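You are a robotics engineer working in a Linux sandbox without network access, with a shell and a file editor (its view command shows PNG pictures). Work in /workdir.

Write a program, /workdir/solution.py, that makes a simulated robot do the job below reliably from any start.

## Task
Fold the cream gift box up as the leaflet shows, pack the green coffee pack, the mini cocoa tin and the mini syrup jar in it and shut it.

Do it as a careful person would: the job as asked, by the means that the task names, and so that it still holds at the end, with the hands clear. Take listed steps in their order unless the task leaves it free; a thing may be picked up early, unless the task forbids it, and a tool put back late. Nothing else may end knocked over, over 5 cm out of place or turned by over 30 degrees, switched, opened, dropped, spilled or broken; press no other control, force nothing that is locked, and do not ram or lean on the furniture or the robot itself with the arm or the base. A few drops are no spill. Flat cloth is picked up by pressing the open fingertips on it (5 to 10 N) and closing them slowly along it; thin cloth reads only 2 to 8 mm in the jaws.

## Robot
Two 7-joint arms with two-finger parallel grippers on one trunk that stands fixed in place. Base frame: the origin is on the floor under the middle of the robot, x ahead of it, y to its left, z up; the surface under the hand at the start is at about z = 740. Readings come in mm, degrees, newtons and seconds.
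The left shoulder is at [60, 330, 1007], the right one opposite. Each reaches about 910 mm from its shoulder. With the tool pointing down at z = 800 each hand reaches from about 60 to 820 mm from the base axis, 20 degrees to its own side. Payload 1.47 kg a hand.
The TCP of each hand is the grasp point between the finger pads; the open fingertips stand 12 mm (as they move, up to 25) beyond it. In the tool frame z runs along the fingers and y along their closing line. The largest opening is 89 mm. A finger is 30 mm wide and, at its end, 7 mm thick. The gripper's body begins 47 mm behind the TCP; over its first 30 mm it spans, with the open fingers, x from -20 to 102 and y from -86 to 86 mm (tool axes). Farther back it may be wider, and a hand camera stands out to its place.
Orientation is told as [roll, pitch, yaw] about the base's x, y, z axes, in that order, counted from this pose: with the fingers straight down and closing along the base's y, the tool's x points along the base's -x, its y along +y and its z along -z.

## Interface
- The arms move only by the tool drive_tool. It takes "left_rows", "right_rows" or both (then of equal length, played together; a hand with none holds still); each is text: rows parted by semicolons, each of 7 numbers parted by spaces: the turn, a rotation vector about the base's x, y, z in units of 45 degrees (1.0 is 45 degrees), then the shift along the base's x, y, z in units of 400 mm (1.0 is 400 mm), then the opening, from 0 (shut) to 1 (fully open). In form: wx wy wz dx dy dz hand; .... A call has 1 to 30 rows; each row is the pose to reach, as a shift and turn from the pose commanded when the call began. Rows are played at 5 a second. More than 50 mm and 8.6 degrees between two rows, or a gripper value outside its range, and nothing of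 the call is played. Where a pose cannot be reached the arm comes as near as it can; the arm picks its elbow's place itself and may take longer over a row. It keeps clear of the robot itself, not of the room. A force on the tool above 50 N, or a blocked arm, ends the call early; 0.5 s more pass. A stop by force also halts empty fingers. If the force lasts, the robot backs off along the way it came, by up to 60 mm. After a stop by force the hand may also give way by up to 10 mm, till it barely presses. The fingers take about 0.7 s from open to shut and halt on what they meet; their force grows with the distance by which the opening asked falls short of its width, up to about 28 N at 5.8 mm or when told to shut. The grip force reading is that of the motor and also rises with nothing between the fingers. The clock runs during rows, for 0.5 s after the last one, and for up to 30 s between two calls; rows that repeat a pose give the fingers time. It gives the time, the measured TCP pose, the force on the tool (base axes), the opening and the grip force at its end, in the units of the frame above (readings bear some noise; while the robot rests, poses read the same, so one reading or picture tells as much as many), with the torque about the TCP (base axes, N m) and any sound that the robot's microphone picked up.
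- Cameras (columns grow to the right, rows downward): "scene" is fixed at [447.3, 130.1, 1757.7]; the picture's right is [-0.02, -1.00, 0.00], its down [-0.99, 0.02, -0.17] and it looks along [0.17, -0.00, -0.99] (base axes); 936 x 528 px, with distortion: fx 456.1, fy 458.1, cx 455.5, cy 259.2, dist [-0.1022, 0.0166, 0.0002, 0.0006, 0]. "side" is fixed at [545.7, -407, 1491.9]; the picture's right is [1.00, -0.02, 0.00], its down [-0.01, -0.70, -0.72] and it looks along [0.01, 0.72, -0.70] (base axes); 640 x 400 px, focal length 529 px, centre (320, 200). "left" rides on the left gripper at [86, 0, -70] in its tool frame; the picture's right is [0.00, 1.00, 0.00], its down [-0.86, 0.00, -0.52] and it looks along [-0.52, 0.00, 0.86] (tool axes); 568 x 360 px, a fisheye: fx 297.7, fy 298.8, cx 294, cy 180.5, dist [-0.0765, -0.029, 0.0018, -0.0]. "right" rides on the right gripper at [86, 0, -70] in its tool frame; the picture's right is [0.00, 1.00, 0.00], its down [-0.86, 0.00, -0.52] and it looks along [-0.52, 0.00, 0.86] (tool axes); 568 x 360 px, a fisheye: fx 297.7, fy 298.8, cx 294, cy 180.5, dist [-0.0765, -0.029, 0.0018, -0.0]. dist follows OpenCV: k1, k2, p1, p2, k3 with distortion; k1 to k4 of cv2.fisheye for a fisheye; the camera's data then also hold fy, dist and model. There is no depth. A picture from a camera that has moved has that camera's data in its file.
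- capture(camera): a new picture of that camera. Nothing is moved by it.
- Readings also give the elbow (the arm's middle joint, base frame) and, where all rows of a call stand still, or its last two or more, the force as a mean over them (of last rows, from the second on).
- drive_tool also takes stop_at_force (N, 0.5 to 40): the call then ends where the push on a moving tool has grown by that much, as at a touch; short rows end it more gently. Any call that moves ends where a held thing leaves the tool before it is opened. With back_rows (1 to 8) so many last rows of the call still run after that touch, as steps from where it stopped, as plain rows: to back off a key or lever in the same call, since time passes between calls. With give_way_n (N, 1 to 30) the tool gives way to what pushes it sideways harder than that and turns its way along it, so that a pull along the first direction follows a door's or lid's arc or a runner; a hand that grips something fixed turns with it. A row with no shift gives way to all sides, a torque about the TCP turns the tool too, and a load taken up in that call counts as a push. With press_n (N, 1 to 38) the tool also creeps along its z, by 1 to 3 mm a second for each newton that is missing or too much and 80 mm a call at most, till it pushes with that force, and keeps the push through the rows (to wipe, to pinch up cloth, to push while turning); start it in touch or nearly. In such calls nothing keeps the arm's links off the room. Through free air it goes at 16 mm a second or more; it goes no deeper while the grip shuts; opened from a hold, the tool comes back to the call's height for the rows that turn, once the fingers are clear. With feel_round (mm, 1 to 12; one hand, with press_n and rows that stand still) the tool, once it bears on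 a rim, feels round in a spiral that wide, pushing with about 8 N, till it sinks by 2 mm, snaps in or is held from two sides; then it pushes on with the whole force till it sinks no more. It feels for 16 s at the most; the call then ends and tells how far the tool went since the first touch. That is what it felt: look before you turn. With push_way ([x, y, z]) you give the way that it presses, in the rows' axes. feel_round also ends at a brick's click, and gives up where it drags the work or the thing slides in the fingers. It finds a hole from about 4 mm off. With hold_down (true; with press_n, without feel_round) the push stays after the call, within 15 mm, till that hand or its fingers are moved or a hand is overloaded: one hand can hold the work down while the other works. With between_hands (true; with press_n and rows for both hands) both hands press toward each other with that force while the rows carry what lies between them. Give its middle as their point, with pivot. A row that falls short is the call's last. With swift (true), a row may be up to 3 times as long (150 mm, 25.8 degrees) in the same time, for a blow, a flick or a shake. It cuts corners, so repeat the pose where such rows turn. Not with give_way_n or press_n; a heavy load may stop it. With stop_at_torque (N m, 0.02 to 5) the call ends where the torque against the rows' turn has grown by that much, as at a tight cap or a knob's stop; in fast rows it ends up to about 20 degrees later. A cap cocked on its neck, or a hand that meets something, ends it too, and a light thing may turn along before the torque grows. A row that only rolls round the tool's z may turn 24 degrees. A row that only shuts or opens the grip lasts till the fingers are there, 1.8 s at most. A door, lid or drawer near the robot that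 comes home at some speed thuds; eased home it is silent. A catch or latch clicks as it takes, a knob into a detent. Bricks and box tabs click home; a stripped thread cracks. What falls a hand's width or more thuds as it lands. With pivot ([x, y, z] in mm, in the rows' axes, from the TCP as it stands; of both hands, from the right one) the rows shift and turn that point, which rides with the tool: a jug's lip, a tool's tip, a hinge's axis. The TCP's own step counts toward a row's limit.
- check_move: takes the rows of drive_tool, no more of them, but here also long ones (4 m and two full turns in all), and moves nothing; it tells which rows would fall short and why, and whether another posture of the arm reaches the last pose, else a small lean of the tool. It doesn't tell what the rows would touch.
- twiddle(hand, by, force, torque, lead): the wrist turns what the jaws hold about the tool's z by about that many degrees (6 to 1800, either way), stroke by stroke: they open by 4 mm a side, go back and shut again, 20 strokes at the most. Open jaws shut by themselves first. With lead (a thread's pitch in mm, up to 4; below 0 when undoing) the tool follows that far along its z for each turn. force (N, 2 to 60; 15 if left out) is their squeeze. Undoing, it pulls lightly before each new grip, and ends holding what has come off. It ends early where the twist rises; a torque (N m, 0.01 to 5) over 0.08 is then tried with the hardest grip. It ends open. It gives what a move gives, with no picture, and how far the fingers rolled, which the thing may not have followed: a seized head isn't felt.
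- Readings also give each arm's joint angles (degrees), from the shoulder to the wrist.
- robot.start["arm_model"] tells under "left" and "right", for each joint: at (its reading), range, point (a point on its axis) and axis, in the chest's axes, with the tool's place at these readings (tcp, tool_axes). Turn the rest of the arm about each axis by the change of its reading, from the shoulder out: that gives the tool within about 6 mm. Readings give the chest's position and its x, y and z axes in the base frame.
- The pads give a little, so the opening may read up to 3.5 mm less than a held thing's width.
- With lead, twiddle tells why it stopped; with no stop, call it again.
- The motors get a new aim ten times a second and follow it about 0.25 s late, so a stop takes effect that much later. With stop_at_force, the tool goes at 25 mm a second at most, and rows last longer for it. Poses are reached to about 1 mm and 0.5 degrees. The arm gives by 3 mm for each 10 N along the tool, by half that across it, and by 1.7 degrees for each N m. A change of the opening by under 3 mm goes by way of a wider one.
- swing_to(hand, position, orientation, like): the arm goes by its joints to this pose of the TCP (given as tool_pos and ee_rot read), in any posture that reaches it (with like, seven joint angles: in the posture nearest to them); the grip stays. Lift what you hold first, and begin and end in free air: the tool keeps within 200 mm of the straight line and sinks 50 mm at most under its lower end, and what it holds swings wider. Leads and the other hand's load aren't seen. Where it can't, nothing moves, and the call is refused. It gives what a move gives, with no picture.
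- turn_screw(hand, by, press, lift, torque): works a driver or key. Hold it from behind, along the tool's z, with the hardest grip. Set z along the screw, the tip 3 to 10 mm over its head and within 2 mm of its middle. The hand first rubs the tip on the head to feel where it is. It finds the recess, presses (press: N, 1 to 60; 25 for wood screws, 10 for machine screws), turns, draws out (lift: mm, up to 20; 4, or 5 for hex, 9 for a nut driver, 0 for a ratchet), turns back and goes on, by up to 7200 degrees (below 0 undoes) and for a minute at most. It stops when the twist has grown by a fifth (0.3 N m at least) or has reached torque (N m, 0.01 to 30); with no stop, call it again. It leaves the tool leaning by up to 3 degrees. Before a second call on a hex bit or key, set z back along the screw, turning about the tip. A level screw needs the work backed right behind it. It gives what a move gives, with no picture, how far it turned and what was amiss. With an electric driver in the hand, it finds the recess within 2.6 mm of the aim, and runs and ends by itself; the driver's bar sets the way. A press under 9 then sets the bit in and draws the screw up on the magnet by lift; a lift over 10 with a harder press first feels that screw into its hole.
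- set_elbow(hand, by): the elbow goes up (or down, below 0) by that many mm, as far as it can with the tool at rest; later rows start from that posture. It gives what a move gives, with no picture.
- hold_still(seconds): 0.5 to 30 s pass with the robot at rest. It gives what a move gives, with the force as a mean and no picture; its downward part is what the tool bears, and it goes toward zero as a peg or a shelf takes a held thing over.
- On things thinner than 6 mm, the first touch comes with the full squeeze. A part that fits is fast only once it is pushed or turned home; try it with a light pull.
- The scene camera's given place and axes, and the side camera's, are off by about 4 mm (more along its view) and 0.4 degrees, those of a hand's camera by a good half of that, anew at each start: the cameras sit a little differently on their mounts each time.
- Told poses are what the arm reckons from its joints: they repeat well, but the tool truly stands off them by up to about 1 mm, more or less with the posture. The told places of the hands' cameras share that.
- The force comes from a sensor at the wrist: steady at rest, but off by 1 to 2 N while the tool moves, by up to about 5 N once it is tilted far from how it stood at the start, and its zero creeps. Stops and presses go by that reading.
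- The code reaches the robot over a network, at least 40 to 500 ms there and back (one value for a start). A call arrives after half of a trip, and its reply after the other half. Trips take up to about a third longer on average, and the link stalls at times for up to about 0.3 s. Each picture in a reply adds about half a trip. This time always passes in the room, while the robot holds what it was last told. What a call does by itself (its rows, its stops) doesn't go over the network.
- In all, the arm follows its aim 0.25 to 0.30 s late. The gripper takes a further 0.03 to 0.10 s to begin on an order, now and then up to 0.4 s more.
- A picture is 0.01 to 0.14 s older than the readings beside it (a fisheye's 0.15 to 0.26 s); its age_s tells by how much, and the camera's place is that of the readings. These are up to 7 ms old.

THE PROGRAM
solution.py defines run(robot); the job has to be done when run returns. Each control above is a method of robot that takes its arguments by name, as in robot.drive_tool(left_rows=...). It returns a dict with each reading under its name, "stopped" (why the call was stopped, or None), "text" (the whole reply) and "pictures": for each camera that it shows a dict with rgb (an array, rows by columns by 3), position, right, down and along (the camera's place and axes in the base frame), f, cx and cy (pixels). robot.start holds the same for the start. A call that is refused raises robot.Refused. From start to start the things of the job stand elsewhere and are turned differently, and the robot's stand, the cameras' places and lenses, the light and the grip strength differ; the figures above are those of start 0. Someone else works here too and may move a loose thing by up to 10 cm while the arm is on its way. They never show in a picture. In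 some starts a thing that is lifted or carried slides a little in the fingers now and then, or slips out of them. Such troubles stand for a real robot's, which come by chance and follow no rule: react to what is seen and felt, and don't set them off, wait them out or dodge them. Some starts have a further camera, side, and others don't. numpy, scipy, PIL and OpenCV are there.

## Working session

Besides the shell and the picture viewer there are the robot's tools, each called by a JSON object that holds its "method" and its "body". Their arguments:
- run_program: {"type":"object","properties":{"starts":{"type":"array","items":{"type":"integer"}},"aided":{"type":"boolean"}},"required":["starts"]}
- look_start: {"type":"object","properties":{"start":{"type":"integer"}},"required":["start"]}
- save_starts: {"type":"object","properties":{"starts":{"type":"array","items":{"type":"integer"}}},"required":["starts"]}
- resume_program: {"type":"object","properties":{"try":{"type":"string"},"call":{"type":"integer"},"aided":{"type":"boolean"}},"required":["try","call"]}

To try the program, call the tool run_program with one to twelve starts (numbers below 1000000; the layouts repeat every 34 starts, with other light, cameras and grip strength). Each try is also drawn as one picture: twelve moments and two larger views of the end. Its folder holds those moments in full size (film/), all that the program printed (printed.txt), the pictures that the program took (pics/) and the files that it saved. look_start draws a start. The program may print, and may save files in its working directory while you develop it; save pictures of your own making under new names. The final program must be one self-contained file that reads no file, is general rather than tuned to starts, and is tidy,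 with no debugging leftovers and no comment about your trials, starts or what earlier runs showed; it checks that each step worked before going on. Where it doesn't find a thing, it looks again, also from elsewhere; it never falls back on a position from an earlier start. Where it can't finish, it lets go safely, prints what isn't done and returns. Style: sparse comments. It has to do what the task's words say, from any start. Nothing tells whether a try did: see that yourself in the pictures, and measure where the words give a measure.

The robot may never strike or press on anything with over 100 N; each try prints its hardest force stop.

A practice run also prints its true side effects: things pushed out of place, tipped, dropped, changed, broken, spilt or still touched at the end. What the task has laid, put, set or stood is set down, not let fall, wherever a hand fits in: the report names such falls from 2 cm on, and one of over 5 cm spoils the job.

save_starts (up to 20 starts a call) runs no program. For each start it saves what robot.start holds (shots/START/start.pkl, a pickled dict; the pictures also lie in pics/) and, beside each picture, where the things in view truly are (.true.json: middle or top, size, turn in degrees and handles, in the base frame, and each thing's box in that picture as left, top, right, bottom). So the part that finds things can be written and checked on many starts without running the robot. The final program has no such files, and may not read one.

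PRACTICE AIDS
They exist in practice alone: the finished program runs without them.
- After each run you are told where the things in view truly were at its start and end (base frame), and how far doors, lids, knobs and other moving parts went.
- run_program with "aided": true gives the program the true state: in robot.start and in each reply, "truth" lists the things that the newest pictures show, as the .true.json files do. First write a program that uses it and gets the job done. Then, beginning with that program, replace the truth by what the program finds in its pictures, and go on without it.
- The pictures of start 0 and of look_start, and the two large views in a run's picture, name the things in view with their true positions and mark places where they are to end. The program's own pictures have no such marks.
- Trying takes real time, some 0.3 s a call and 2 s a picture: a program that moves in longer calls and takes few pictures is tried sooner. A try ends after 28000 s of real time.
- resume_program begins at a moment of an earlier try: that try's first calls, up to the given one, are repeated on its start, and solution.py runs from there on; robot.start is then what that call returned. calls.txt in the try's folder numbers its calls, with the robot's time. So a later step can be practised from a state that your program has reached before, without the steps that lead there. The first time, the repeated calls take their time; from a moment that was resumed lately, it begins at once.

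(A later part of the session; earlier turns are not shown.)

{"method": "run_program", "body": {"starts": [329,325,307,314,315], "aided": true}}

```text
start 329: the program ran to its end; ended at 746 s after 413 calls; force stops 0; side effects: none; picture: runs/074_start329/film.png
truly, at the start (base frame, mm): cream gift box middle [515.0, 46.0, 741.0], turned -99.0 degrees; green coffee pack middle [745.0, 361.0, 756.0], turned -112.0 degrees; cream gift box inside top [519.0, 45.0, 743.0], turned -99.0 degrees; mini cocoa tin middle [596.0, 288.0, 758.0], turned 69.0 degrees; mini syrup jar middle [566.0, 378.0, 760.0], turned 48.0 degrees; cream gift box front wall middle [439.0, 58.0, 741.0], turned to 0.0 degrees (shut 90.0, open 0.0); cream gift box right front ear middle [422.0, -53.0, 741.0], turned to -0.0 degrees (shut 90.0, open 0.0); cream gift box right outer wall middle [496.0, -71.0, 741.0], turned to -0.0 degrees (shut 90.0, open 0.0); cream gift box right wall top middle [491.0, -100.0, 741.0], turned to -0.0 degrees (shut 90.0, open 0.0); cream gift box back wall middle [591.0, 34.0, 741.0], turned to -0.0 degrees (shut 90.0, open 0.0); cream gift box right inner wall middle [487.0, -128.0, 741.0], turned to 0.0 degrees (shut 90.0, open 0.0); cream gift box right back ear middle [572.0, -77.0, 741.0], turned to 0.0 degrees (shut 90.0, open 0.0); cream gift box left front ear middle [457.0, 169.0, 741.0], turned to -0.0 degrees (shut 90.0, open 0.0); cream gift box left outer wall middle [533.0, 164.0, 741.0], turned to -0.0 degrees (shut 90.0, open 0.0); cream gift box left back ear middle [607.0, 145.0, 741.0], turned to 0.0 degrees (shut 90.0, open 0.0); cream gift box left wall top middle [538.0, 192.0, 741.0], turned to -0.0 degrees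 (shut 90.0, open 0.0)
truly, at the end (base frame, mm): cream gift box middle [465.0, -42.0, 741.0], turned -89.0 degrees; green coffee pack middle [468.0, -92.0, 759.0], turned 91.0 degrees; cream gift box inside top [469.0, -42.0, 743.0], turned -89.0 degrees; mini cocoa tin middle [491.0, -35.0, 761.0], turned 35.0 degrees; mini syrup jar middle [453.0, 1.0, 763.0], turned 17.0 degrees; cream gift box left wall top middle [464.0, 48.0, 793.0], turned to 90.3 degrees (shut 90.0, open 0.0); cream gift box right wall top middle [467.0, -133.0, 792.0], turned to 92.4 degrees (shut 90.0, open 0.0); cream gift box right front ear middle [435.0, -133.0, 768.0], turned to 89.4 degrees (shut 90.0, open 0.0); cream gift box left front ear middle [432.0, 47.0, 768.0], turned to 89.4 degrees (shut 90.0, open 0.0); cream gift box left outer wall middle [464.0, 51.0, 767.0], turned to 89.4 degrees (shut 90.0, open 0.0); cream gift box right outer wall middle [467.0, -136.0, 767.0], turned to 89.4 degrees (shut 90.0, open 0.0); cream gift box right lid wing middle [466.0, -124.0, 774.0], turned to 89.8 degrees (shut 90.0, open 0.0); cream gift box left lid wing middle [464.0, 40.0, 774.0], turned to 89.9 degrees (shut 90.0, open 0.0); cream gift box left inner wall middle [464.0, 44.0, 768.0], turned to 88.9 degrees (shut 90.0, open 0.0); cream gift box right inner wall middle [467.0, -129.0, 768.0], turned to 86.7 degrees (shut 90.0, open 0.0); cream gift box left back ear middle [493.0, 48.0, 765.0], turned to 89.4 degrees (shut 90.0, open 0.0)
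truly, parts that move: cream gift box front wall turns from 90 (shut) to 0 (open) degrees: 0 at the start, 0 to 91.7 on the way, 84 at the end; cream gift box right front ear turns from 90 (shut) to 0 (open) degrees: -0 at the start, -0 to 153.2 on the way, 89.4 at the end; cream gift box right outer wall turns from 90 (shut) to 0 (open) degrees: -0 at the start, -0 to 90.5 on the way, 89.4 at the end; cream gift box right wall top turns from 90 (shut) to 0 (open) degrees: -0 at the start, -0 to 94.7 on the way, 92.4 at the end; cream gift box back wall turns from 90 (shut) to 0 (open) degrees: -0 at the start, -0 to 139.6 on the way, 91.5 at the end; cream gift box right inner wall turns from 90 (shut) to 0 (open) degrees: 0 at the start, 0 to 102.1 on the way, 86.7 at the end; cream gift box right back ear turns from 90 (shut) to 0 (open) degrees: 0 at the start, -0.7 to 149.2 on the way, 89.4 at the end; cream gift box left front ear turns from 90 (shut) to 0 (open) degrees: -0 at the start, -0 to 155.7 on the way, 89.4 at the end

start 325: the program ran to its end; ended at 684 s after 416 calls; force stops 0; side effects: none; picture: runs/074_start325/film.png
truly, at the start (base frame, mm): cream gift box middle [580.0, 211.0, 741.0], turned -98.0 degrees; green coffee pack middle [652.0, 534.0, 756.0], turned -42.0 degrees; cream gift box inside top [584.0, 210.0, 743.0], turned -98.0 degrees; mini cocoa tin middle [545.0, 525.0, 758.0], turned -31.0 degrees; mini syrup jar middle [538.0, 446.0, 760.0], turned 15.0 degrees; cream gift box right front ear middle [491.0, 109.0, 741.0], turned to -0.0 degrees (shut 90.0, open 0.0); cream gift box right inner wall middle [557.0, 36.0, 741.0], turned to 0.0 degrees (shut 90.0, open 0.0); cream gift box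 right wall top middle [561.0, 64.0, 741.0], turned to -0.0 degrees (shut 90.0, open 0.0); cream gift box right outer wall middle [565.0, 93.0, 741.0], turned to -0.0 degrees (shut 90.0, open 0.0); cream gift box right back ear middle [641.0, 90.0, 741.0], turned to 0.0 degrees (shut 90.0, open 0.0); cream gift box front wall middle [504.0, 221.0, 741.0], turned to 0.0 degrees (shut 90.0, open 0.0); cream gift box left front ear middle [520.0, 332.0, 741.0], turned to -0.0 degrees (shut 90.0, open 0.0); cream gift box left inner wall middle [603.0, 385.0, 741.0], turned to 0.0 degrees (shut 90.0, open 0.0); cream gift box left wall top middle [600.0, 357.0, 741.0], turned to -0.0 degrees (shut 90.0, open 0.0); cream gift box back wall middle [657.0, 201.0, 741.0], turned to -0.0 degrees (shut 90.0, open 0.0); cream gift box right lid wing middle [719.0, 91.0, 741.0], turned to 0.0 degrees (shut 90.0, open 0.0)
truly, at the end (base frame, mm): cream gift box middle [477.0, 56.0, 741.0], turned -88.0 degrees; green coffee pack middle [491.0, 3.0, 759.0], turned -88.0 degrees; cream gift box inside top [481.0, 56.0, 743.0], turned -88.0 degrees; mini cocoa tin middle [504.0, 62.0, 761.0], turned -87.0 degrees; mini syrup jar middle [465.0, 97.0, 763.0], turned -14.0 degrees; cream gift box left wall top middle [475.0, 146.0, 793.0], turned to 88.8 degrees (shut 90.0, open 0.0); cream gift box left front ear middle [443.0, 145.0, 768.0], turned to 89.4 degrees (shut 90.0, open 0.0); cream gift box left outer wall middle [474.0, 150.0, 767.0], turned to 89.4 degrees (shut 90.0, open 0.0); cream gift box left lid wing middle [474.0, 138.0, 774.0], turned to 88.7 degrees (shut 90.0, open 0.0); cream gift box left inner wall middle [475.0, 142.0, 768.0], turned to 90.4 degrees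 (shut 90.0, open 0.0); cream gift box left back ear middle [503.0, 147.0, 765.0], turned to 89.4 degrees (shut 90.0, open 0.0); cream gift box tuck flap middle [428.0, 54.0, 769.0], turned to 89.7 degrees (shut 90.0, open 0.0); cream gift box lid middle [478.0, 56.0, 792.0], turned to 89.3 degrees (shut 90.0, open 0.0); cream gift box front wall middle [423.0, 54.0, 767.0], turned to 83.9 degrees (shut 90.0, open 0.0); cream gift box back wall middle [528.0, 58.0, 767.0], turned to 91.5 degrees (shut 90.0, open 0.0); cream gift box right wall top middle [480.0, -34.0, 792.0], turned to 91.7 degrees (shut 90.0, open 0.0)
truly, parts that move: cream gift box right front ear turns from 90 (shut) to 0 (open) degrees: -0 at the start, -0 to 156.2 on the way, 89.4 at the end; cream gift box right inner wall turns from 90 (shut) to 0 (open) degrees: 0 at the start, 0 to 108.6 on the way, 87.5 at the end; cream gift box right wall top turns from 90 (shut) to 0 (open) degrees: -0 at the start, -0 to 94 on the way, 91.7 at the end; cream gift box right outer wall turns from 90 (shut) to 0 (open) degrees: -0 at the start, -0 to 90.5 on the way, 89.4 at the end; cream gift box right back ear turns from 90 (shut) to 0 (open) degrees: 0 at the start, -0.7 to 148.4 on the way, 89.4 at the end; cream gift box front wall turns from 90 (shut) to 0 (open) degrees: 0 at the start, 0 to 92 on the way, 83.9 at the end; cream gift box left front ear turns from 90 (shut) to 0 (open) degrees: -0 at the start, -0 to 150.7 on the way, 89.4 at the end; cream gift box left inner wall turns from 90 (shut) to 0 (open) degrees: 0 at the start, 0 to 109.2 on the way, 90.4 at the end

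start 307: the program ran to its end; ended at 431 s after 302 calls; force stops 0; side effects: none; picture: runs/074_start307/film.png
truly, at the start (base frame, mm): cream gift box middle [570.0, 143.0, 741.0], turned -116.0 degrees; green coffee pack middle [759.0, 431.0, 756.0], turned 97.0 degrees; cream gift box inside top [574.0, 141.0, 743.0], turned -116.0 degrees; mini cocoa tin middle [601.0, 444.0, 758.0], turned -62.0 degrees; mini syrup jar middle [676.0, 416.0, 760.0], turned 114.0 degrees; cream gift box right inner wall middle [494.0, -16.0, 741.0], turned to 0.0 degrees (shut 90.0, open 0.0); cream gift box right wall top middle [506.0, 10.0, 741.0], turned to -0.0 degrees (shut 90.0, open 0.0); cream gift box right outer wall middle [519.0, 36.0, 741.0], turned to -0.0 degrees (shut 90.0, open 0.0); cream gift box right front ear middle [454.0, 74.0, 741.0], turned to -0.0 degrees (shut 90.0, open 0.0); cream gift box right back ear middle [590.0, 9.0, 741.0], turned to 0.0 degrees (shut 90.0, open 0.0); cream gift box front wall middle [501.0, 176.0, 741.0], turned to 0.0 degrees (shut 90.0, open 0.0); cream gift box back wall middle [640.0, 110.0, 741.0], turned to -0.0 degrees (shut 90.0, open 0.0); cream gift box right lid wing middle [665.0, -14.0, 741.0], turned to 0.0 degrees (shut 90.0, open 0.0); cream gift box left front ear middle [550.0, 277.0, 741.0], turned to -0.0 degrees (shut 90.0, open 0.0); cream gift box lid middle [708.0, 77.0, 741.0], turned to -0.0 degrees (shut 90.0, open 0.0); cream gift box left outer wall middle [622.0, 250.0, 741.0], turned to -0.0 degrees (shut 90.0, open 0.0)
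truly, at the end (base frame, mm): cream gift box middle [472.0, 12.0, 741.0], turned -90.0 degrees; green coffee pack middle [760.0, 420.0, 756.0], turned 94.0 degrees; cream gift box inside top [476.0, 12.0, 743.0], turned -90.0 degrees; mini cocoa tin middle [601.0, 444.0, 758.0], turned -62.0 degrees; mini syrup jar middle [676.0, 416.0, 760.0], turned 114.0 degrees; cream gift box left lid wing middle [535.0, 112.0, 843.0], turned to 0.7 degrees (shut 90.0, open 0.0); cream gift box left wall top middle [473.0, 102.0, 793.0], turned to 88.6 degrees (shut 90.0, open 0.0); cream gift box left front ear middle [441.0, 102.0, 768.0], turned to 89.3 degrees (shut 90.0, open 0.0); cream gift box left outer wall middle [473.0, 105.0, 767.0], turned to 89.4 degrees (shut 90.0, open 0.0); cream gift box left inner wall middle [473.0, 98.0, 768.0], turned to 90.6 degrees (shut 90.0, open 0.0); cream gift box left back ear middle [505.0, 102.0, 768.0], turned to 89.4 degrees (shut 90.0, open 0.0); cream gift box tuck flap middle [543.0, 11.0, 913.0], turned to -0.4 degrees (shut 90.0, open 0.0); cream gift box front wall middle [418.0, 12.0, 767.0], turned to 83.7 degrees (shut 90.0, open 0.0); cream gift box lid middle [535.0, 11.0, 842.0], turned to 0.0 degrees (shut 90.0, open 0.0); cream gift box right lid wing middle [534.0, -89.0, 843.0], turned to 0.3 degrees (shut 90.0, open 0.0); cream gift box right wall top middle [472.0, -79.0, 793.0], turned to 88.4 degrees (shut 90.0, open 0.0)
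truly, parts that move: cream gift box right inner wall turns from 90 (shut) to 0 (open) degrees: 0 at the start, 0 to 106.4 on the way, 90.8 at the end; cream gift box right wall top turns from 90 (shut) to 0 (open) degrees: -0 at the start, -0 to 90.9 on the way, 88.4 at the end; cream gift box right outer wall turns from 90 (shut) to 0 (open) degrees: -0 at the start, -0 to 90.5 on the way, 89.4 at the end; cream gift box right front ear turns from 90 (shut) to 0 (open) degrees: -0 at the start, -0 to 142.9 on the way, 89.3 at the end; cream gift box right back ear turns from 90 (shut) to 0 (open) degrees: 0 at the start, -0.8 to 151.6 on the way, 89.3 at the end; cream gift box front wall turns from 90 (shut) to 0 (open) degrees: 0 at the start, 0 to 91.6 on the way, 83.7 at the end; cream gift box back wall turns from 90 (shut) to 0 (open) degrees: -0 at the start, -0 to 139.8 on the way, 83.9 at the end; cream gift box right lid wing turns from 90 (shut) to 0 (open) degrees: 0 at the start, 0 to 0.4 on the way, 0.3 at the end

start 314: the program ran to its end; ended at 849 s after 431 calls; force stops 1, the hardest at 50 N; side effects: none; picture: runs/074_start314/film.png
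truly, at the start (base frame, mm): cream gift box middle [552.0, 104.0, 741.0], turned -81.0 degrees; green coffee pack middle [606.0, 448.0, 756.0], turned 88.0 degrees; cream gift box inside top [556.0, 105.0, 743.0], turned -81.0 degrees; mini cocoa tin middle [523.0, 353.0, 758.0], turned -46.0 degrees; mini syrup jar middle [669.0, 302.0, 760.0], turned 159.0 degrees; cream gift box right front ear middle [494.0, -18.0, 741.0], turned to -0.0 degrees (shut 90.0, open 0.0); cream gift box front wall middle [476.0, 93.0, 741.0], turned to 0.0 degrees (shut 90.0, open 0.0); cream gift box right outer wall middle [570.0, -14.0, 741.0], turned to -0.0 degrees (shut 90.0, open 0.0); cream gift box right wall top middle [574.0, -42.0, 741.0], turned to -0.0 degrees (shut 90.0, open 0.0); cream gift box right inner wall middle [578.0, -70.0, 741.0], turned to 0.0 degrees (shut 90.0, open 0.0); cream gift box left front ear middle [461.0, 204.0, 741.0], turned to -0.0 degrees (shut 90.0, open 0.0); cream gift box left inner wall middle [526.0, 278.0, 741.0], turned to 0.0 degrees (shut 90.0, open 0.0); cream gift box right back ear middle [643.0, 4.0, 741.0], turned to 0.0 degrees (shut 90.0, open 0.0); cream gift box left wall top middle [530.0, 250.0, 741.0], turned to -0.0 degrees (shut 90.0, open 0.0); cream gift box back wall middle [628.0, 115.0, 741.0], turned to -0.0 degrees (shut 90.0, open 0.0); cream gift box left outer wall middle [534.0, 222.0, 741.0], turned to -0.0 degrees (shut 90.0, open 0.0)
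truly, at the end (base frame, mm): cream gift box middle [469.0, 16.0, 741.0], turned -90.0 degrees; green coffee pack middle [476.0, -31.0, 759.0], turned -90.0 degrees; cream gift box inside top [473.0, 16.0, 743.0], turned -90.0 degrees; mini cocoa tin middle [493.0, 24.0, 761.0], turned -78.0 degrees; mini syrup jar middle [456.0, 61.0, 763.0], turned 129.0 degrees; cream gift box left wall top middle [469.0, 106.0, 793.0], turned to 90.1 degrees (shut 90.0, open 0.0); cream gift box left front ear middle [437.0, 106.0, 768.0], turned to 89.4 degrees (shut 90.0, open 0.0); cream gift box left outer wall middle [469.0, 110.0, 767.0], turned to 89.4 degrees (shut 90.0, open 0.0); cream gift box left lid wing middle [469.0, 98.0, 774.0], turned to 90.4 degrees (shut 90.0, open 0.0); cream gift box left inner wall middle [469.0, 103.0, 768.0], turned to 89.1 degrees (shut 90.0, open 0.0); cream gift box left back ear middle [498.0, 106.0, 765.0], turned to 89.4 degrees (shut 90.0, open 0.0); cream gift box tuck flap middle [420.0, 16.0, 770.0], turned to 90.0 degrees (shut 90.0, open 0.0); cream gift box lid middle [469.0, 16.0, 792.0], turned to 88.9 degrees (shut 90.0, open 0.0); cream gift box front wall middle [415.0, 16.0, 767.0], turned to 83.9 degrees (shut 90.0, open 0.0); cream gift box right wall top middle [469.0, -74.0, 792.0], turned to 92.0 degrees (shut 90.0, open 0.0); cream gift box right front ear middle [437.0, -74.0, 768.0], turned to 89.4 degrees (shut 90.0, open 0.0)
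truly, parts that move: cream gift box right front ear turns from 90 (shut) to 0 (open) degrees: -0 at the start, -0 to 153.8 on the way, 89.4 at the end; cream gift box front wall turns from 90 (shut) to 0 (open) degrees: 0 at the start, 0 to 92.2 on the way, 83.9 at the end; cream gift box right outer wall turns from 90 (shut) to 0 (open) degrees: -0 at the start, -0 to 90.5 on the way, 89.4 at the end; cream gift box right wall top turns from 90 (shut) to 0 (open) degrees: -0 at the start, -0 to 94.9 on the way, 92 at the end; cream gift box right inner wall turns from 90 (shut) to 0 (open) degrees: 0 at the start, 0 to 108.7 on the way, 87.2 at the end; cream gift box left front ear turns from 90 (shut) to 0 (open) degrees: -0 at the start, -0 to 152.1 on the way, 89.4 at the end; cream gift box left inner wall turns from 90 (shut) to 0 (open) degrees: 0 at the start, 0 to 109 on the way, 89.1 at the end; cream gift box right back ear turns from 90 (shut) to 0 (open) degrees: 0 at the start, -0.6 to 149.9 on the way, 89.4 at the end

start 315: the program ran to its end; ended at 768 s after 413 calls; force stops 0; side effects: none; picture: runs/074_start315/film.png
truly, at the start (base frame, mm): cream gift box middle [592.0, 122.0, 741.0], turned -61.0 degrees; green coffee pack middle [820.0, 325.0, 756.0], turned -173.0 degrees; cream gift box inside top [595.0, 124.0, 743.0], turned -61.0 degrees; mini cocoa tin middle [670.0, 469.0, 758.0], turned 106.0 degrees; mini syrup jar middle [556.0, 424.0, 760.0], turned 48.0 degrees; cream gift box left inner wall middle [507.0, 276.0, 741.0], turned to -0.0 degrees (shut 90.0, open 0.0); cream gift box left wall top middle [520.0, 251.0, 741.0], turned to -0.0 degrees (shut 90.0, open 0.0); cream gift box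 left outer wall middle [534.0, 226.0, 741.0], turned to -0.0 degrees (shut 90.0, open 0.0); cream gift box left back ear middle [604.0, 256.0, 741.0], turned to 0.0 degrees (shut 90.0, open 0.0); cream gift box left front ear middle [471.0, 183.0, 741.0], turned to -0.0 degrees (shut 90.0, open 0.0); cream gift box left lid wing middle [678.0, 284.0, 741.0], turned to 0.0 degrees (shut 90.0, open 0.0); cream gift box front wall middle [525.0, 85.0, 741.0], turned to 0.0 degrees (shut 90.0, open 0.0); cream gift box back wall middle [659.0, 159.0, 741.0], turned to -0.0 degrees (shut 90.0, open 0.0); cream gift box right front ear middle [580.0, -13.0, 741.0], turned to -0.0 degrees (shut 90.0, open 0.0); cream gift box lid middle [725.0, 195.0, 741.0], turned to -0.0 degrees (shut 90.0, open 0.0); cream gift box right outer wall middle [649.0, 18.0, 741.0], turned to -0.0 degrees (shut 90.0, open 0.0)
truly, at the end (base frame, mm): cream gift box middle [529.0, 10.0, 741.0], turned -90.0 degrees; green coffee pack middle [528.0, -38.0, 759.0], turned 89.0 degrees; cream gift box inside top [533.0, 10.0, 743.0], turned -90.0 degrees; mini cocoa tin middle [552.0, 18.0, 761.0], turned 43.0 degrees; mini syrup jar middle [513.0, 54.0, 763.0], turned 17.0 degrees; cream gift box right wall top middle [529.0, -81.0, 792.0], turned to 92.3 degrees (shut 90.0, open 0.0); cream gift box right lid wing middle [528.0, -72.0, 774.0], turned to 90.0 degrees (shut 90.0, open 0.0); cream gift box right outer wall middle [529.0, -84.0, 767.0], turned to 89.4 degrees (shut 90.0, open 0.0); cream gift box right inner wall middle [529.0, -77.0, 768.0], turned to 86.8 degrees (shut 90.0, open 0.0); cream gift box right front ear middle [497.0, -81.0, 768.0], turned to 89.4 degrees (shut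 90.0, open 0.0); cream gift box right back ear middle [558.0, -81.0, 765.0], turned to 89.4 degrees (shut 90.0, open 0.0); cream gift box lid middle [529.0, 10.0, 792.0], turned to 88.9 degrees (shut 90.0, open 0.0); cream gift box tuck flap middle [480.0, 9.0, 770.0], turned to 90.0 degrees (shut 90.0, open 0.0); cream gift box back wall middle [580.0, 10.0, 767.0], turned to 91.5 degrees (shut 90.0, open 0.0); cream gift box front wall middle [475.0, 9.0, 767.0], turned to 84.1 degrees (shut 90.0, open 0.0); cream gift box left wall top middle [529.0, 100.0, 792.0], turned to 91.0 degrees (shut 90.0, open 0.0)
truly, parts that move: cream gift box left inner wall turns from 90 (shut) to 0 (open) degrees: -0 at the start, -0 to 101.9 on the way, 88.2 at the end; cream gift box left wall top turns from 90 (shut) to 0 (open) degrees: -0 at the start, -0 to 95.6 on the way, 91 at the end; cream gift box left outer wall turns from 90 (shut) to 0 (open) degrees: -0 at the start, -0 to 90.5 on the way, 89.4 at the end; cream gift box left back ear turns from 90 (shut) to 0 (open) degrees: 0 at the start, -5.2 to 151.2 on the way, 89.4 at the end; cream gift box left front ear turns from 90 (shut) to 0 (open) degrees: -0 at the start, -0 to 151.1 on the way, 89.4 at the end; cream gift box left lid wing turns from 90 (shut) to 0 (open) degrees: 0 at the start, 0 to 172 on the way, 89.6 at the end; cream gift box front wall turns from 90 (shut) to 0 (open) degrees: 0 at the start, 0 to 91.4 on the way, 84.1 at the end; cream gift box back wall turns from 90 (shut) to 0 (open) degrees: -0 at the start, -0.1 to 139.8 on the way, 91.5 at the end
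```

```bash
cd /workdir; python3 tmp/rep.py 074; sed 's/F[=~].*box/box/' runs/074_start307/log.txt | sed -n '/== pack the coffee/,$p' | cut -c1-200 | head -80
```

```text
# 074_start307
  edge at 5.0 F56/57 F57/57 B66/65 Lo30/36 loc(e5,1deg,s0.24)@118 Ro36/31 loc(e1,-0deg,s0.25)@135 B84/61 F90/91 loc(e1,-0deg,s0.22)@183 loc(e1,-1deg,s0.30)@191 low9[pack the coffee pack]@221 
  ! call 224  {'the left forearm leant on something, up to 7 N': ''}
  
  ! call 225  {'the left forearm leant on something, up to 31 N': ''}
  resync 5.1 L @225 
  ! call 226  {'the left forearm leant on something, up to 27 N': ''}
  
  ! call 227 stopped in row 3 (left hand): the arm was blocked; the commanded pose is now the measured  {'the left forearm leant on something, up to 46 N': '', 'hardest press of base, trunk or arm so
  resync 348.7 @227 
  Trouble in the step "pack the coffee pack": a move was stopped: stopped in row 3 (left hand): the arm was blocked; the commanded pose is now the measured one
  
  ! call 228  {'the left forearm leant on something, up to 9 N': '', 'hardest press of base, trunk or arm so far': '44 N'}
  
  ! call 229  {'the left forearm leant on something, up to 7 N': '', 'hardest press of base, trunk or arm so far': '44 N'}
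  
  ! call 230  {'the left forearm leant on something, up to 7 N': '', 'hardest press of base, trunk or arm so far': '44 N'}
  
  ! call 231  {'hardest press of base, trunk or arm so far': '44 N'}
  
  ! call 232 stopped in row 2 (left hand): the arm was blocked; the commanded pose is now the measured  {'the left forearm leant on something, up to 19 N': '', 'hardest press of base, trunk or arm so
  resync 63.6 L@232 
  While letting go: a move was stopped: stopped in row 2 (left hand): the arm was blocked; the commanded pose is now the measured one
  
  ! call 233 stopped in row 2 (left hand): the arm was blocked; the commanded pose is now the measured  {'the left forearm leant on something, up to 17 N': '', 'hardest press of base, trunk or arm so
  resync 643.7 @233 
  While moving away: a move was stopped: stopped in row 2 (left hand): the arm was blocked; the commanded pose is now the measured one
  
  ! call 237  {'hardest press of base, trunk or arm so far': '44 N'}
  
  ! call 238  {'hardest press of base, trunk or arm so far': '44 N'}
  
  ! call 239  {'hardest press of base, trunk or arm so far': '44 N'}
  
  ! call 241  {'hardest press of base, trunk or arm so far': '44 N'}
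  
  ! call 242  {'hardest press of base, trunk or arm so far': '44 N'}
  
  ! call 243  {'hardest press of base, trunk or arm so far': '44 N'}
  
  ! call 245  {'hardest press of base, trunk or arm so far': '44 N'}
  
  ! call 246  {'the left forearm leant on something, up to 16 N': '', 'hardest press of base, trunk or arm so far': '44 N'}
  
  ! call 247  {'the left forearm leant on something, up to 7 N': '', 'hardest press of base, trunk or arm so far': '44 N'}
  
  ! call 248 stopped in row 4 (left hand): the arm was blocked (forearm on something outside); the comm {'the left forearm leant on something, up to 18 N': '', 'hardest press of base, trunk or arm so
  resync 344.8 @248 
  Trouble in the step "pack the coffee pack": a move was stopped: stopped in row 4 (left hand): the arm was blocked (forearm on something outside); the commanded pose is now the measured one
  
  ! call 249  {'the left forearm leant on something, up to 10 N': '', 'hardest press of base, trunk or arm so far': '44 N'}
  
  ! call 250  {'the left forearm leant on something, up to 13 N': '', 'hardest press of base, trunk or arm so far': '44 N'}
  
  ! call 251  {'the left forearm leant on something, up to 14 N': '', 'hardest press of base, trunk or arm so far': '44 N'}
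  
  ! call 252  {'the left forearm leant on something, up to 17 N': '', 'hardest press of base, trunk or arm so far': '44 N'}
  
  ! call 253  {'the left forearm leant on something, up to 22 N': '', 'hardest press of base, trunk or arm so far': '44 N'}
  
  ! call 254  {'the left forearm leant on something, up to 17 N': '', 'hardest press of base, trunk or arm so far': '44 N'}
  
  ! call 255  {'the left forearm leant on something, up to 20 N': '', 'hardest press of base, trunk or arm so far': '44 N'}
  
  ! call 256  {'the left forearm leant on something, up to 16 N': '', 'hardest press of base, trunk or arm so far': '44 N'}
  
  ! call 257  {'the left forearm leant on something, up to 23 N': '', 'hardest press of base, trunk or arm so far': '44 N'}
  
  ! call 258  {'the left forearm leant on something, up to 20 N': '', 'hardest press of base, trunk or arm so far': '44 N'}
  
  ! call 259  {'the left forearm leant on something, up to 16 N': '', 'hardest press of base, trunk or arm so far': '44 N'}
  
  ! call 260  {'the left forearm leant on something, up to 17 N': '', 'hardest press of base, trunk or arm so far': '44 N'}
  
  ! call 261  {'the left forearm leant on something, up to 18 N': '', 'hardest press of base, trunk or arm so far': '44 N'}
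  
  ! call 262  {'the left forearm leant on something, up to 21 N': '', 'hardest press of base, trunk or arm so far': '44 N'}
  
  ! call 263  {'the left forearm leant on something, up to 20 N': '', 'hardest press of base, trunk or arm so far': '44 N'}
  
  ! call 264  {'the left forearm leant on something, up to 21 N': '', 'hardest press of base, trunk or arm so far': '44 N'}
  
  ! call 265 stopped in row 3 (left hand): the arm was blocked; the commanded pose is now the measured  {'the left forearm leant on something, up to 34 N': '', 'hardest press of base, trunk or arm so
  resync 47.7 L@265 
  While letting go: a move was stopped: stopped in row 3 (left hand): the arm was blocked; the commanded pose is now the measured one
  
  ! call 266 stopped in row 3 (left hand): the arm was blocked; the commanded pose is now the measured  {'the left forearm leant on something, up to 29 N': '', 'hardest press of base, trunk or arm so
  resync 619.4 @266 
  While moving away: a move was stopped: stopped in row 3 (left hand): the arm was blocked; the commanded pose is now the measured one
  
  ! call 270  {'the left forearm leant on something, up to 8 N': '', 'hardest press of base, trunk or arm so far': '44 N'}
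  
  ! call 271  {'hardest press of base, trunk or arm so far': '44 N'}
  
  ! call 272  {'hardest press of base, trunk or arm so far': '44 N'}
  low8[pack the coffee pack]@273 
  ! call 274  {'hardest press of base, trunk or arm so far': '44 N'}
  
  ! call 275  {'hardest press of base, trunk or arm so far': '44 N'}
  
  ! call 276  {'hardest press of base, trunk or arm so far': '44 N'}
  
  ! call 278  {'the left forearm leant on something, up to 12 N': '', 'hardest press of base, trunk or arm so far': '44 N'}
  
  ! call 279  {'the left forearm leant on something, up to 37 N': '', 'hardest press of base, trunk or arm so far': '44 N'}
  resync 4.3 L @279 
  ! call 280  {'the left forearm leant on something, up to 25 N': '', 'hardest press of base, trunk or arm so far': '44 N'}
  
  ! call 281 stopped in row 3 (left hand): the arm was blocked (forearm on something outside); the comm {'the left forearm leant on something, up to 38 N': '', 'hardest press of base, trunk or arm so
  resync 347.7 @281 
  Trouble in the step "pack the coffee pack": a move was stopped: stopped in row 3 (left hand): the arm was blocked (forearm on something outside); the commanded pose is now the measured one
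  
  ! call 282  {'the left forearm leant on something, up to 18 N': '', 'hardest press of base, trunk or arm so far': '44 N'}
  
  ! call 283  {'the left forearm leant on something, up to 11 N': '', 'hardest press of base, trunk or arm so far': '44 N'}
  
  ! call 284  {'the left forearm leant on something, up to 15 N': '', 'hardest press of base, trunk or arm so far': '44 N'}
  
  ! call 285  {'the left forearm leant on something, up to 13 N': '', 'hardest press of base, trunk or arm so far': '44 N'}
  
  ! call 286  {'the left forearm leant on something, up to 13 N': '', 'hardest press of base, trunk or arm so far': '44 N'}
  
  ! call 287  {'the left forearm leant on something, up to 10 N': '', 'hardest press of base, trunk or arm so far': '44 N'}
  
  ! call 288  {'the left forearm leant on something, up to 15 N': '', 'hardest press of base, trunk or arm so far': '44 N'}
  
  ! call 289  {'the left forearm leant on something, up to 15 N': '', 'hardest press of base, trunk or arm so far': '44 N'}
  
  ! call 290  {'the left forearm leant on something, up to 15 N': '', 'hardest press of base, trunk or arm so far': '44 N'}
  
  ! call 291  {'the left forearm leant on something, up to 13 N': '', 'hardest press of base, trunk or arm so far': '44 N'}
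  
  ! call 292  {'the left forearm leant on something, up to 17 N': '', 'hardest press of base, trunk or arm so far': '44 N'}
  
  ! call 293  {'the left forearm leant on something, up to 19 N': '', 'hardest press of base, trunk or arm so far': '44 N'}
  
  ! call 294  {'the left forearm leant on something, up to 19 N': '', 'hardest press of base, trunk or arm so far': '44 N'}
  
  ! call 295 stopped in row 2 (left hand): the arm was blocked; the commanded pose is now the measured  {'the left forearm leant on something, up to 37 N': '', 'hardest press of base, trunk or arm so
  resync 69.3 L@295 
  While letting go: a move was stopped: stopped in row 2 (left hand): the arm was blocked; the commanded pose is now the measured one
  
  ! call 296 stopped in row 2 (left hand): the arm was blocked; the commanded pose is now the measured  {'the left forearm leant on something, up to 27 N': '', 'hardest press of base, trunk or arm so
  resync 652.7 @296 
  While moving away: a move was stopped: stopped in row 2 (left hand): the arm was blocked; the commanded pose is now the measured one
  
  ! call 300 stopped in row 2 (left hand): the arm was blocked; the commanded pose is now the measured  {'the left forearm leant on something, up to 19 N': '', 'hardest press of base, trunk or arm so
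  resync 198.9 @300 
  Trouble in the step "pack the coffee pack": a move was stopped: stopped in row 2 (left hand): the arm was blocked; the commanded pose is now the measured one
  
  ! call 301  {'hardest press of base, trunk or arm so far': '44 N'}
  
  ! call 302  {'hardest press of base, trunk or arm so far': '44 N'}
  
  Not done: pack the coffee pack, pack the cocoa tin, pack the syrup jar, bend the tuck flap, fold the right wing, fold the left wing, shut the lid
 
  forces>33: []  0
# 074_start314
  edge at 6.5 
  ! call 41 stopped in row 11 (left hand): the force on the tool passed its limit at 50 N (the reading {}
  resync 41.9 R@41 
  Trouble in the step "raise the front wall": a move was stopped: stopped in row 11 (left hand): the force on the tool passed its limit at 50 N (the readings are from after the stop); the comm
  resync 20.5 L@42 
  While letting go: a move was stopped: the left hand fell short
  edge at 6.5 F59/59 F59/59 B69/68 Lo38/36 Ro36/39 B84/63 F91/91 down at 0.0 down at 4.0 down at -2.0 Rw90/90 Lw92/90 low3[shut the lid]@421 lid angle 88 [98.  98.1 93.6 86.  86.1 86.   
  The box is folded, packed and shut.
 
  forces>33: []  0
# 074_start315
  edge at 5.0 F55/55 F55/55 B67/68 Lo37/36 Ro44/38 B84/63 F90/91 down at -2.0 loc(e2,-1deg,s0.21)@269 down at 4.0 loc(e1,-1deg,s0.18)@295 down at 4.0 down at -2.0 Rw91/90 Lw93/90 low7[shut the lid]@406 lid angle 88 [64.1 64.  61.1 55.6 52.2 51.6  
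  The box is folded, packed and shut.
 
  forces>33: []  0
# 074_start325
  edge at 5.0 F57/57 F57/57 F54/55 B67/67 Lo35/35 Ro36/36 B86/62 F90/91 loc(e1,-0deg,s0.21)@197 low9[pack the coffee pack]@236 loc(e2,1deg,s0.30)@244 down at -2.0 loc(e2,-1deg,s0.22)@273 down at 4.0 down at -2.0 Rw92/89 
  Trouble in the step "fold the left wing": the tuck flap is not in the fingers: they read 0.0 mm
  Lw89/89 lid angle 88 [66.7 66.9 64.7 58.8 58.3 52.1  
  The box is folded, packed and shut.
 
  forces>33: []  0
# 074_start329
  edge at 8.0 F56/55 F56/55 B68/67 Lo39/37 Ro36/36 B84/63 F90/91 loc(e1,-0deg,s0.30)@186 
  ! call 198 stopped in row 11 (right hand): the held thing left the tool; the commanded pose is now th {}
  resync 0.5 R @198 down at -2.0 down at -2.0 down at 4.0 down at -2.0 Rw92/90 Lw92/90 lid angle 88 [87.6 87.4 88.3 83.9 78.2 79.7  
  The box is folded, packed and shut.
 
  forces>33: []  0
== pack the coffee pack c218 t346 box[472, 12, 741] 0 t0
locate [473.3  12.8] -0.5 share 0.47/0.47 c220 t346 box[472, 12, 741] 0 t0
spot coffee pack [759.8 428.5] 7 0.66 c221 t346 box[472, 12, 741] 0 t0
plan 3 least 9 L c221 t346 F[0.4 0.1 0. ] gap27.5/0.1 box[472, 12, 741] 0 t0
spot coffee pack [759.  431.5] 6 0.60 c223 t351 box[472, 12, 741] 0 t0
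   ! call 224  {'the left forearm leant on something, up to 7 N': ''}
   ! call 225  {'the left forearm leant on something, up to 31 N': ''}
resync 5.1 L c225 t355 F[0.3 0.1 0.1] gap62.0/0.0 box[472, 12, 741] 0 t0
   ! call 226  {'the left forearm leant on something, up to 27 N': ''}
take coffee pack L c226 t357 F[ 0.2  0.2 -0.2] gap41.6/28.2 box[472, 12, 741] 0 t0
   ! call 227 stopped in row 3 (left hand): the arm was blocked; the commanded pose is now the measured  {'the left forearm leant on something, up to 46 N': '', 'hardest press of base, trunk or arm so
resync 348.7 L c227 t358 F[ 0.1  0.2 -0.6] gap41.6/27.7 box[472, 12, 741] 0 t0
Trouble in the step "pack the coffee pack": a move was stopped: stopped in row 3 (left hand): the arm was blocked; the commanded pose is now the measured one
   ! call 228  {'the left forearm leant on something, up to 9 N': '', 'hardest press of base, trunk or arm so far': '44 N'}
   ! call 229  {'the left forearm leant on something, up to 7 N': '', 'hardest press of base, trunk or arm so far': '44 N'}
   ! call 230  {'the left forearm leant on something, up to 7 N': '', 'hardest press of base, trunk or arm so far': '44 N'}
   ! call 231  {'hardest press of base, trunk or arm so far': '44 N'}
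   ! call 232 stopped in row 2 (left hand): the arm was blocked; the commanded pose is now the measured  {'the left forearm leant on something, up to 19 N': '', 'hardest press of base, trunk or arm so
resync 63.6 L c232 t362 F[ 0.4  0.  -0.1] gap59.2/0.1 box[472, 12, 741] 0 t0
While letting go: a move was stopped: stopped in row 2 (left hand): the arm was blocked; the commanded pose is now the measured one
plan 0 least 30 L c232 t362 F[ 0.4  0.  -0.1] gap59.2/0.1 box[472, 12, 741] 0 t0
   ! call 233 stopped in row 2 (left hand): the arm was blocked; the commanded pose is now the measured  {'the left forearm leant on something, up to 17 N': '', 'hardest press of base, trunk or arm so
resync 643.7 L c233 t363 F[ 0.3  0.2 -0.2] gap59.2/0.1 box[472, 12, 741] 0 t0
While moving away: a move was stopped: stopped in row 2 (left hand): the arm was blocked; the commanded pose is now the measured one
== pack the coffee pack c233 t363 box[472, 12, 741] 0 t0
locate [473.3  10.2] -0.7 share 0.59/0.62 c235 t363 box[472, 12, 741] 0 t0
plan 0 least 28 swing L c236 t363 F[ 0.3  0.2 -0.2] gap59.2/0.1 box[472, 12, 741] 0 t0
   ! call 237  {'hardest press of base, trunk or arm so far': '44 N'}
   ! call 238  {'hardest press of base, trunk or arm so far': '44 N'}
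   swing left [  21.    7.   14.  103.   -2.   70. -144.] [  20.    6.   16.  104.   -2.   70. -144.] 367.1
   ! call 239  {'hardest press of base, trunk or arm so far': '44 N'}
spot coffee pack [755.4 417.5] 8 0.82 c240 t368 box[472, 12, 741] 0 t0
plan 2 least 10 swing L c240 t368 F[0.3 0.2 0.1] gap88.9/0.1 box[472, 12, 741] 0 t0
   ! call 241  {'hardest press of base, trunk or arm so far': '44 N'}
   ! call 242  {'hardest press of base, trunk or arm so far': '44 N'}
   swing left [ -17.   30.   12.   95.  -11.   30. -172.] [ -17.   30.   12.   94.  -12.   31. -171.] 371.5
   ! call 243  {'hardest press of base, trunk or arm so far': '44 N'}
spot coffee pack [758.4 424.7] 5 0.62 c244 t373 box[472, 12, 741] 0 t0
   ! call 245  {'hardest press of base, trunk or arm so far': '44 N'}
   ! call 246  {'the left forearm leant on something, up to 16 N': '', 'hardest press of base, trunk or arm so far': '44 N'}
   ! call 247  {'the left forearm leant on something, up to 7 N': '', 'hardest press of base, trunk or arm so far': '44 N'}
take coffee pack L c247 t379 F[ 0.5 -0.1  0.4] gap41.1/27.9 box[472, 12, 741] 0 t0
   ! call 248 stopped in row 4 (left hand): the arm was blocked (forearm on something outside); the comm {'the left forearm leant on something, up to 18 N': '', 'hardest press of base, trunk or arm so
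resync 344.8 L c248 t380 F[ 0.4  0.1 -0.7] gap41.1/27.7 box[472, 12, 741] 0 t0
Trouble in the step "pack the coffee pack": a move was stopped: stopped in row 4 (left hand): the arm was blocked (forearm on something outside); the commanded pose is now the measured one
   ! call 249  {'the left forearm leant on something, up to 10 N': '', 'hardest press of base, trunk or arm so far': '44 N'}
   ! call 250  {'the left forearm leant on something, up to 13 N': '', 'hardest press of base, trunk or arm so far': '44 N'}
   ! call 251  {'the left forearm leant on something, up to 14 N': '', 'hardest press of base, trunk or arm so far': '44 N'}
   ! call 252  {'the left forearm leant on something, up to 17 N': '', 'hardest press of base, trunk or arm so far': '44 N'}
   ! call 253  {'the left forearm leant on something, up to 22 N': '', 'hardest press of base, trunk or arm so far': '44 N'}
   ! call 254  {'the left forearm leant on something, up to 17 N': '', 'hardest press of base, trunk or arm so far': '44 N'}
   ! call 255  {'the left forearm leant on something, up to 20 N': '', 'hardest press of base, trunk or arm so far': '44 N'}
   ! call 256  {'the left forearm leant on something, up to 16 N': '', 'hardest press of base, trunk or arm so far': '44 N'}
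   ! call 257  {'the left forearm leant on something, up to 23 N': '', 'hardest press of base, trunk or arm so far': '44 N'}
   ! call 258  {'the left forearm leant on something, up to 20 N': '', 'hardest press of base, trunk or arm so far': '44 N'}
   ! call 259  {'the left forearm leant on something, up to 16 N': '', 'hardest press of base, trunk or arm so far': '44 N'}
   ! call 260  {'the left forearm leant on something, up to 17 N': '', 'hardest press of base, trunk or arm so far': '44 N'}
   ! call 261  {'the left forearm leant on something, up to 18 N': '', 'hardest press of base, trunk or arm so far': '44 N'}
   ! call 262  {'the left forearm leant on something, up to 21 N': '', 'hardest press of base, trunk or arm so far': '44 N'}
   ! call 263  {'the left forearm leant on something, up to 20 N': '', 'hardest press of base, trunk or arm so far': '44 N'}
   ! call 264  {'the left forearm leant on something, up to 21 N': '', 'hardest press of base, trunk or arm so far': '44 N'}
   ! call 265 stopped in row 3 (left hand): the arm was blocked; the commanded pose is now the measured  {'the left forearm leant on something, up to 34 N': '', 'hardest press of base, trunk or arm so
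resync 47.7 L c265 t393 F[ 0.4 -0.1 -0.2] gap59.2/0.1 box[472, 12, 741] 0 t0
While letting go: a move was stopped: stopped in row 3 (left hand): the arm was blocked; the commanded pose is now the measured one
plan 0 least 30 L c265 t393 F[ 0.4 -0.1 -0.2] gap59.2/0.1 box[472, 12, 741] 0 t0
   ! call 266 stopped in row 3 (left hand): the arm was blocked; the commanded pose is now the measured  {'the left forearm leant on something, up to 29 N': '', 'hardest press of base, trunk or arm so
resync 619.4 L c266 t394 F[ 0.9 -0.1  0.4] gap59.2/0.1 box[472, 12, 741] 0 t0
While moving away: a move was stopped: stopped in row 3 (left hand): the arm was blocked; the commanded pose is now the measured one
== pack the coffee pack c266 t394 box[472, 12, 741] 0 t0
locate [473.4  10.5] -0.5 share 0.62/0.64 c268 t394 box[472, 12, 741] 0 t0
plan 0 least 27 swing L c269 t394 F[ 0.9 -0.1  0.4] gap59.2/0.1 box[472, 12, 741] 0 t0
   ! call 270  {'the left forearm leant on something, up to 8 N': '', 'hardest press of base, trunk or arm so far': '44 N'}
   ! call 271  {'hardest press of base, trunk or arm so far': '44 N'}
   swing left [  21.    7.   14.  103.   -2.   70. -144.] [  20.    7.   16.  103.   -2.   70. -144.] 398.7
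   ! call 272  {'hardest press of base, trunk or arm so far': '44 N'}
spot coffee pack [756.8 417.2] 7 0.85 c273 t400 box[472, 12, 741] 0 t0
plan 3 least 8 swing L c273 t400 F[ 0.4  0.3 -0.2] gap88.9/0.0 box[472, 12, 741] 0 t0
   ! call 274  {'hardest press of base, trunk or arm so far': '44 N'}
   ! call 275  {'hardest press of base, trunk or arm so far': '44 N'}
   swing left [ -29.   27.   27.   86.  -17.   44. -170.] [ -29.   27.   27.   86.  -17.   44. -170.] 403.3
```

```bash
cd /workdir && sed 's/F[=~].*box/box/' runs/074_start314/log.txt | grep -n -B14 -A10 -E 'Trouble' | cut -c1-220 | head -90
```

```text
16-spot syrup jar [669.9 303.2] -33 0.90 c10 t27  box[552, 104, 741] 9 t0
17-spot coffee pack [606.3 447.5] -1 0.85 c10 t27  box[552, 104, 741] 9 t0
18-spot cocoa tin [523.5 352.5] -4 1.00 c10 t27  box[552, 104, 741] 9 t0
19-spot syrup jar [669.6 301.6] 2 0.51 c10 t27  box[552, 104, 741] 9 t0
20-== raise the front wall c10 t27  box[552, 104, 741] 9 t0
21-plan 0 least 51 swing R c10 t27 F[0.1 0.  0.1] gap40.0/0.1  box[552, 104, 741] 9 t0
22-   swing right [  38.  -14.  -13.  126.   -4.   68. -158.] [  38.  -14.  -13.  126.   -4.   69. -158.] 37.5
23-plan 0 least 46 L c13 t40 F[-0.3  0.  -0.1] gap88.8/0.0  box[552, 104, 741] 9 t0
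24-locate [551.6 104.6] 8.5 share 0.86/0.86 c16 t44  box[552, 104, 741] 9 t0
25-locate [551.7 104.8] 8.4 share 0.77/0.77 c26 t57  box[552, 104, 741] 9 t0
26-level 0.4 R c32 t67 F[-0.5 -0.8  3.1] gap25.7/0.2  box[552, 104, 741] 8 t0
27-edge at 6.5 R c39 t77 F[-9.3 -2.6  3.4] gap25.7/0.0  box[552, 104, 741] 9 t0
28-   ! call 41 stopped in row 11 (left hand): the force on the tool passed its limit at 50 N (the reading {}
29-resync 41.9 R c41 t82 F[ 0.1 -0.1  0.3] gap25.7/0.1 box[558, 105, 741] 11 t0
30:Trouble in the step "raise the front wall": a move was stopped: stopped in row 11 (left hand): the force on the tool passed its limit at 50 N (the readings are from after the stop); the commanded pose is now the measu
31-resync 20.5 L c42 t84 F[-0.2 -1.  -0.8] gap0.0/22.9 box[558, 105, 742] 11 t0
32-While letting go: a move was stopped: the left hand fell short
33-plan 0 least 56 swing L c43 t86 F[-0.2 -1.1 -0.6] gap0.0/22.7 box[558, 105, 742] 11 t0
34-   swing left [  9. -42.  -2. 143.  -2.  79. -82.] [ 10. -42.  -3. 143.  -2.  79. -81.] 92.7
35-plan 0 least 56 swing R c46 t94 F[-0.2 -0.4 -0.2] gap25.7/0.0 box[558, 105, 742] 11 t0
36-   swing right [ 43. -54. -36. 141. -28.  88. 111.] [ 40. -52. -34. 141. -26.  87. 109.] 101.5
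37-== raise the front wall c49 t103 box[558, 105, 742] 11 t0
38-plan 0 least 52 swing R c49 t103 F[-0.1 -0.5  0. ] gap39.7/0.0 box[558, 105, 742] 11 t0
39-   swing right [  38.  -14.  -13.  126.   -4.   68. -158.] [  40.  -14.  -15.  126.   -5.   68. -157.] 111.3
40-plan 0 least 42 swing L c52 t114 F[-0.3 -0.2 -0.2] gap40.0/0.1 box[558, 105, 742] 11 t0
```

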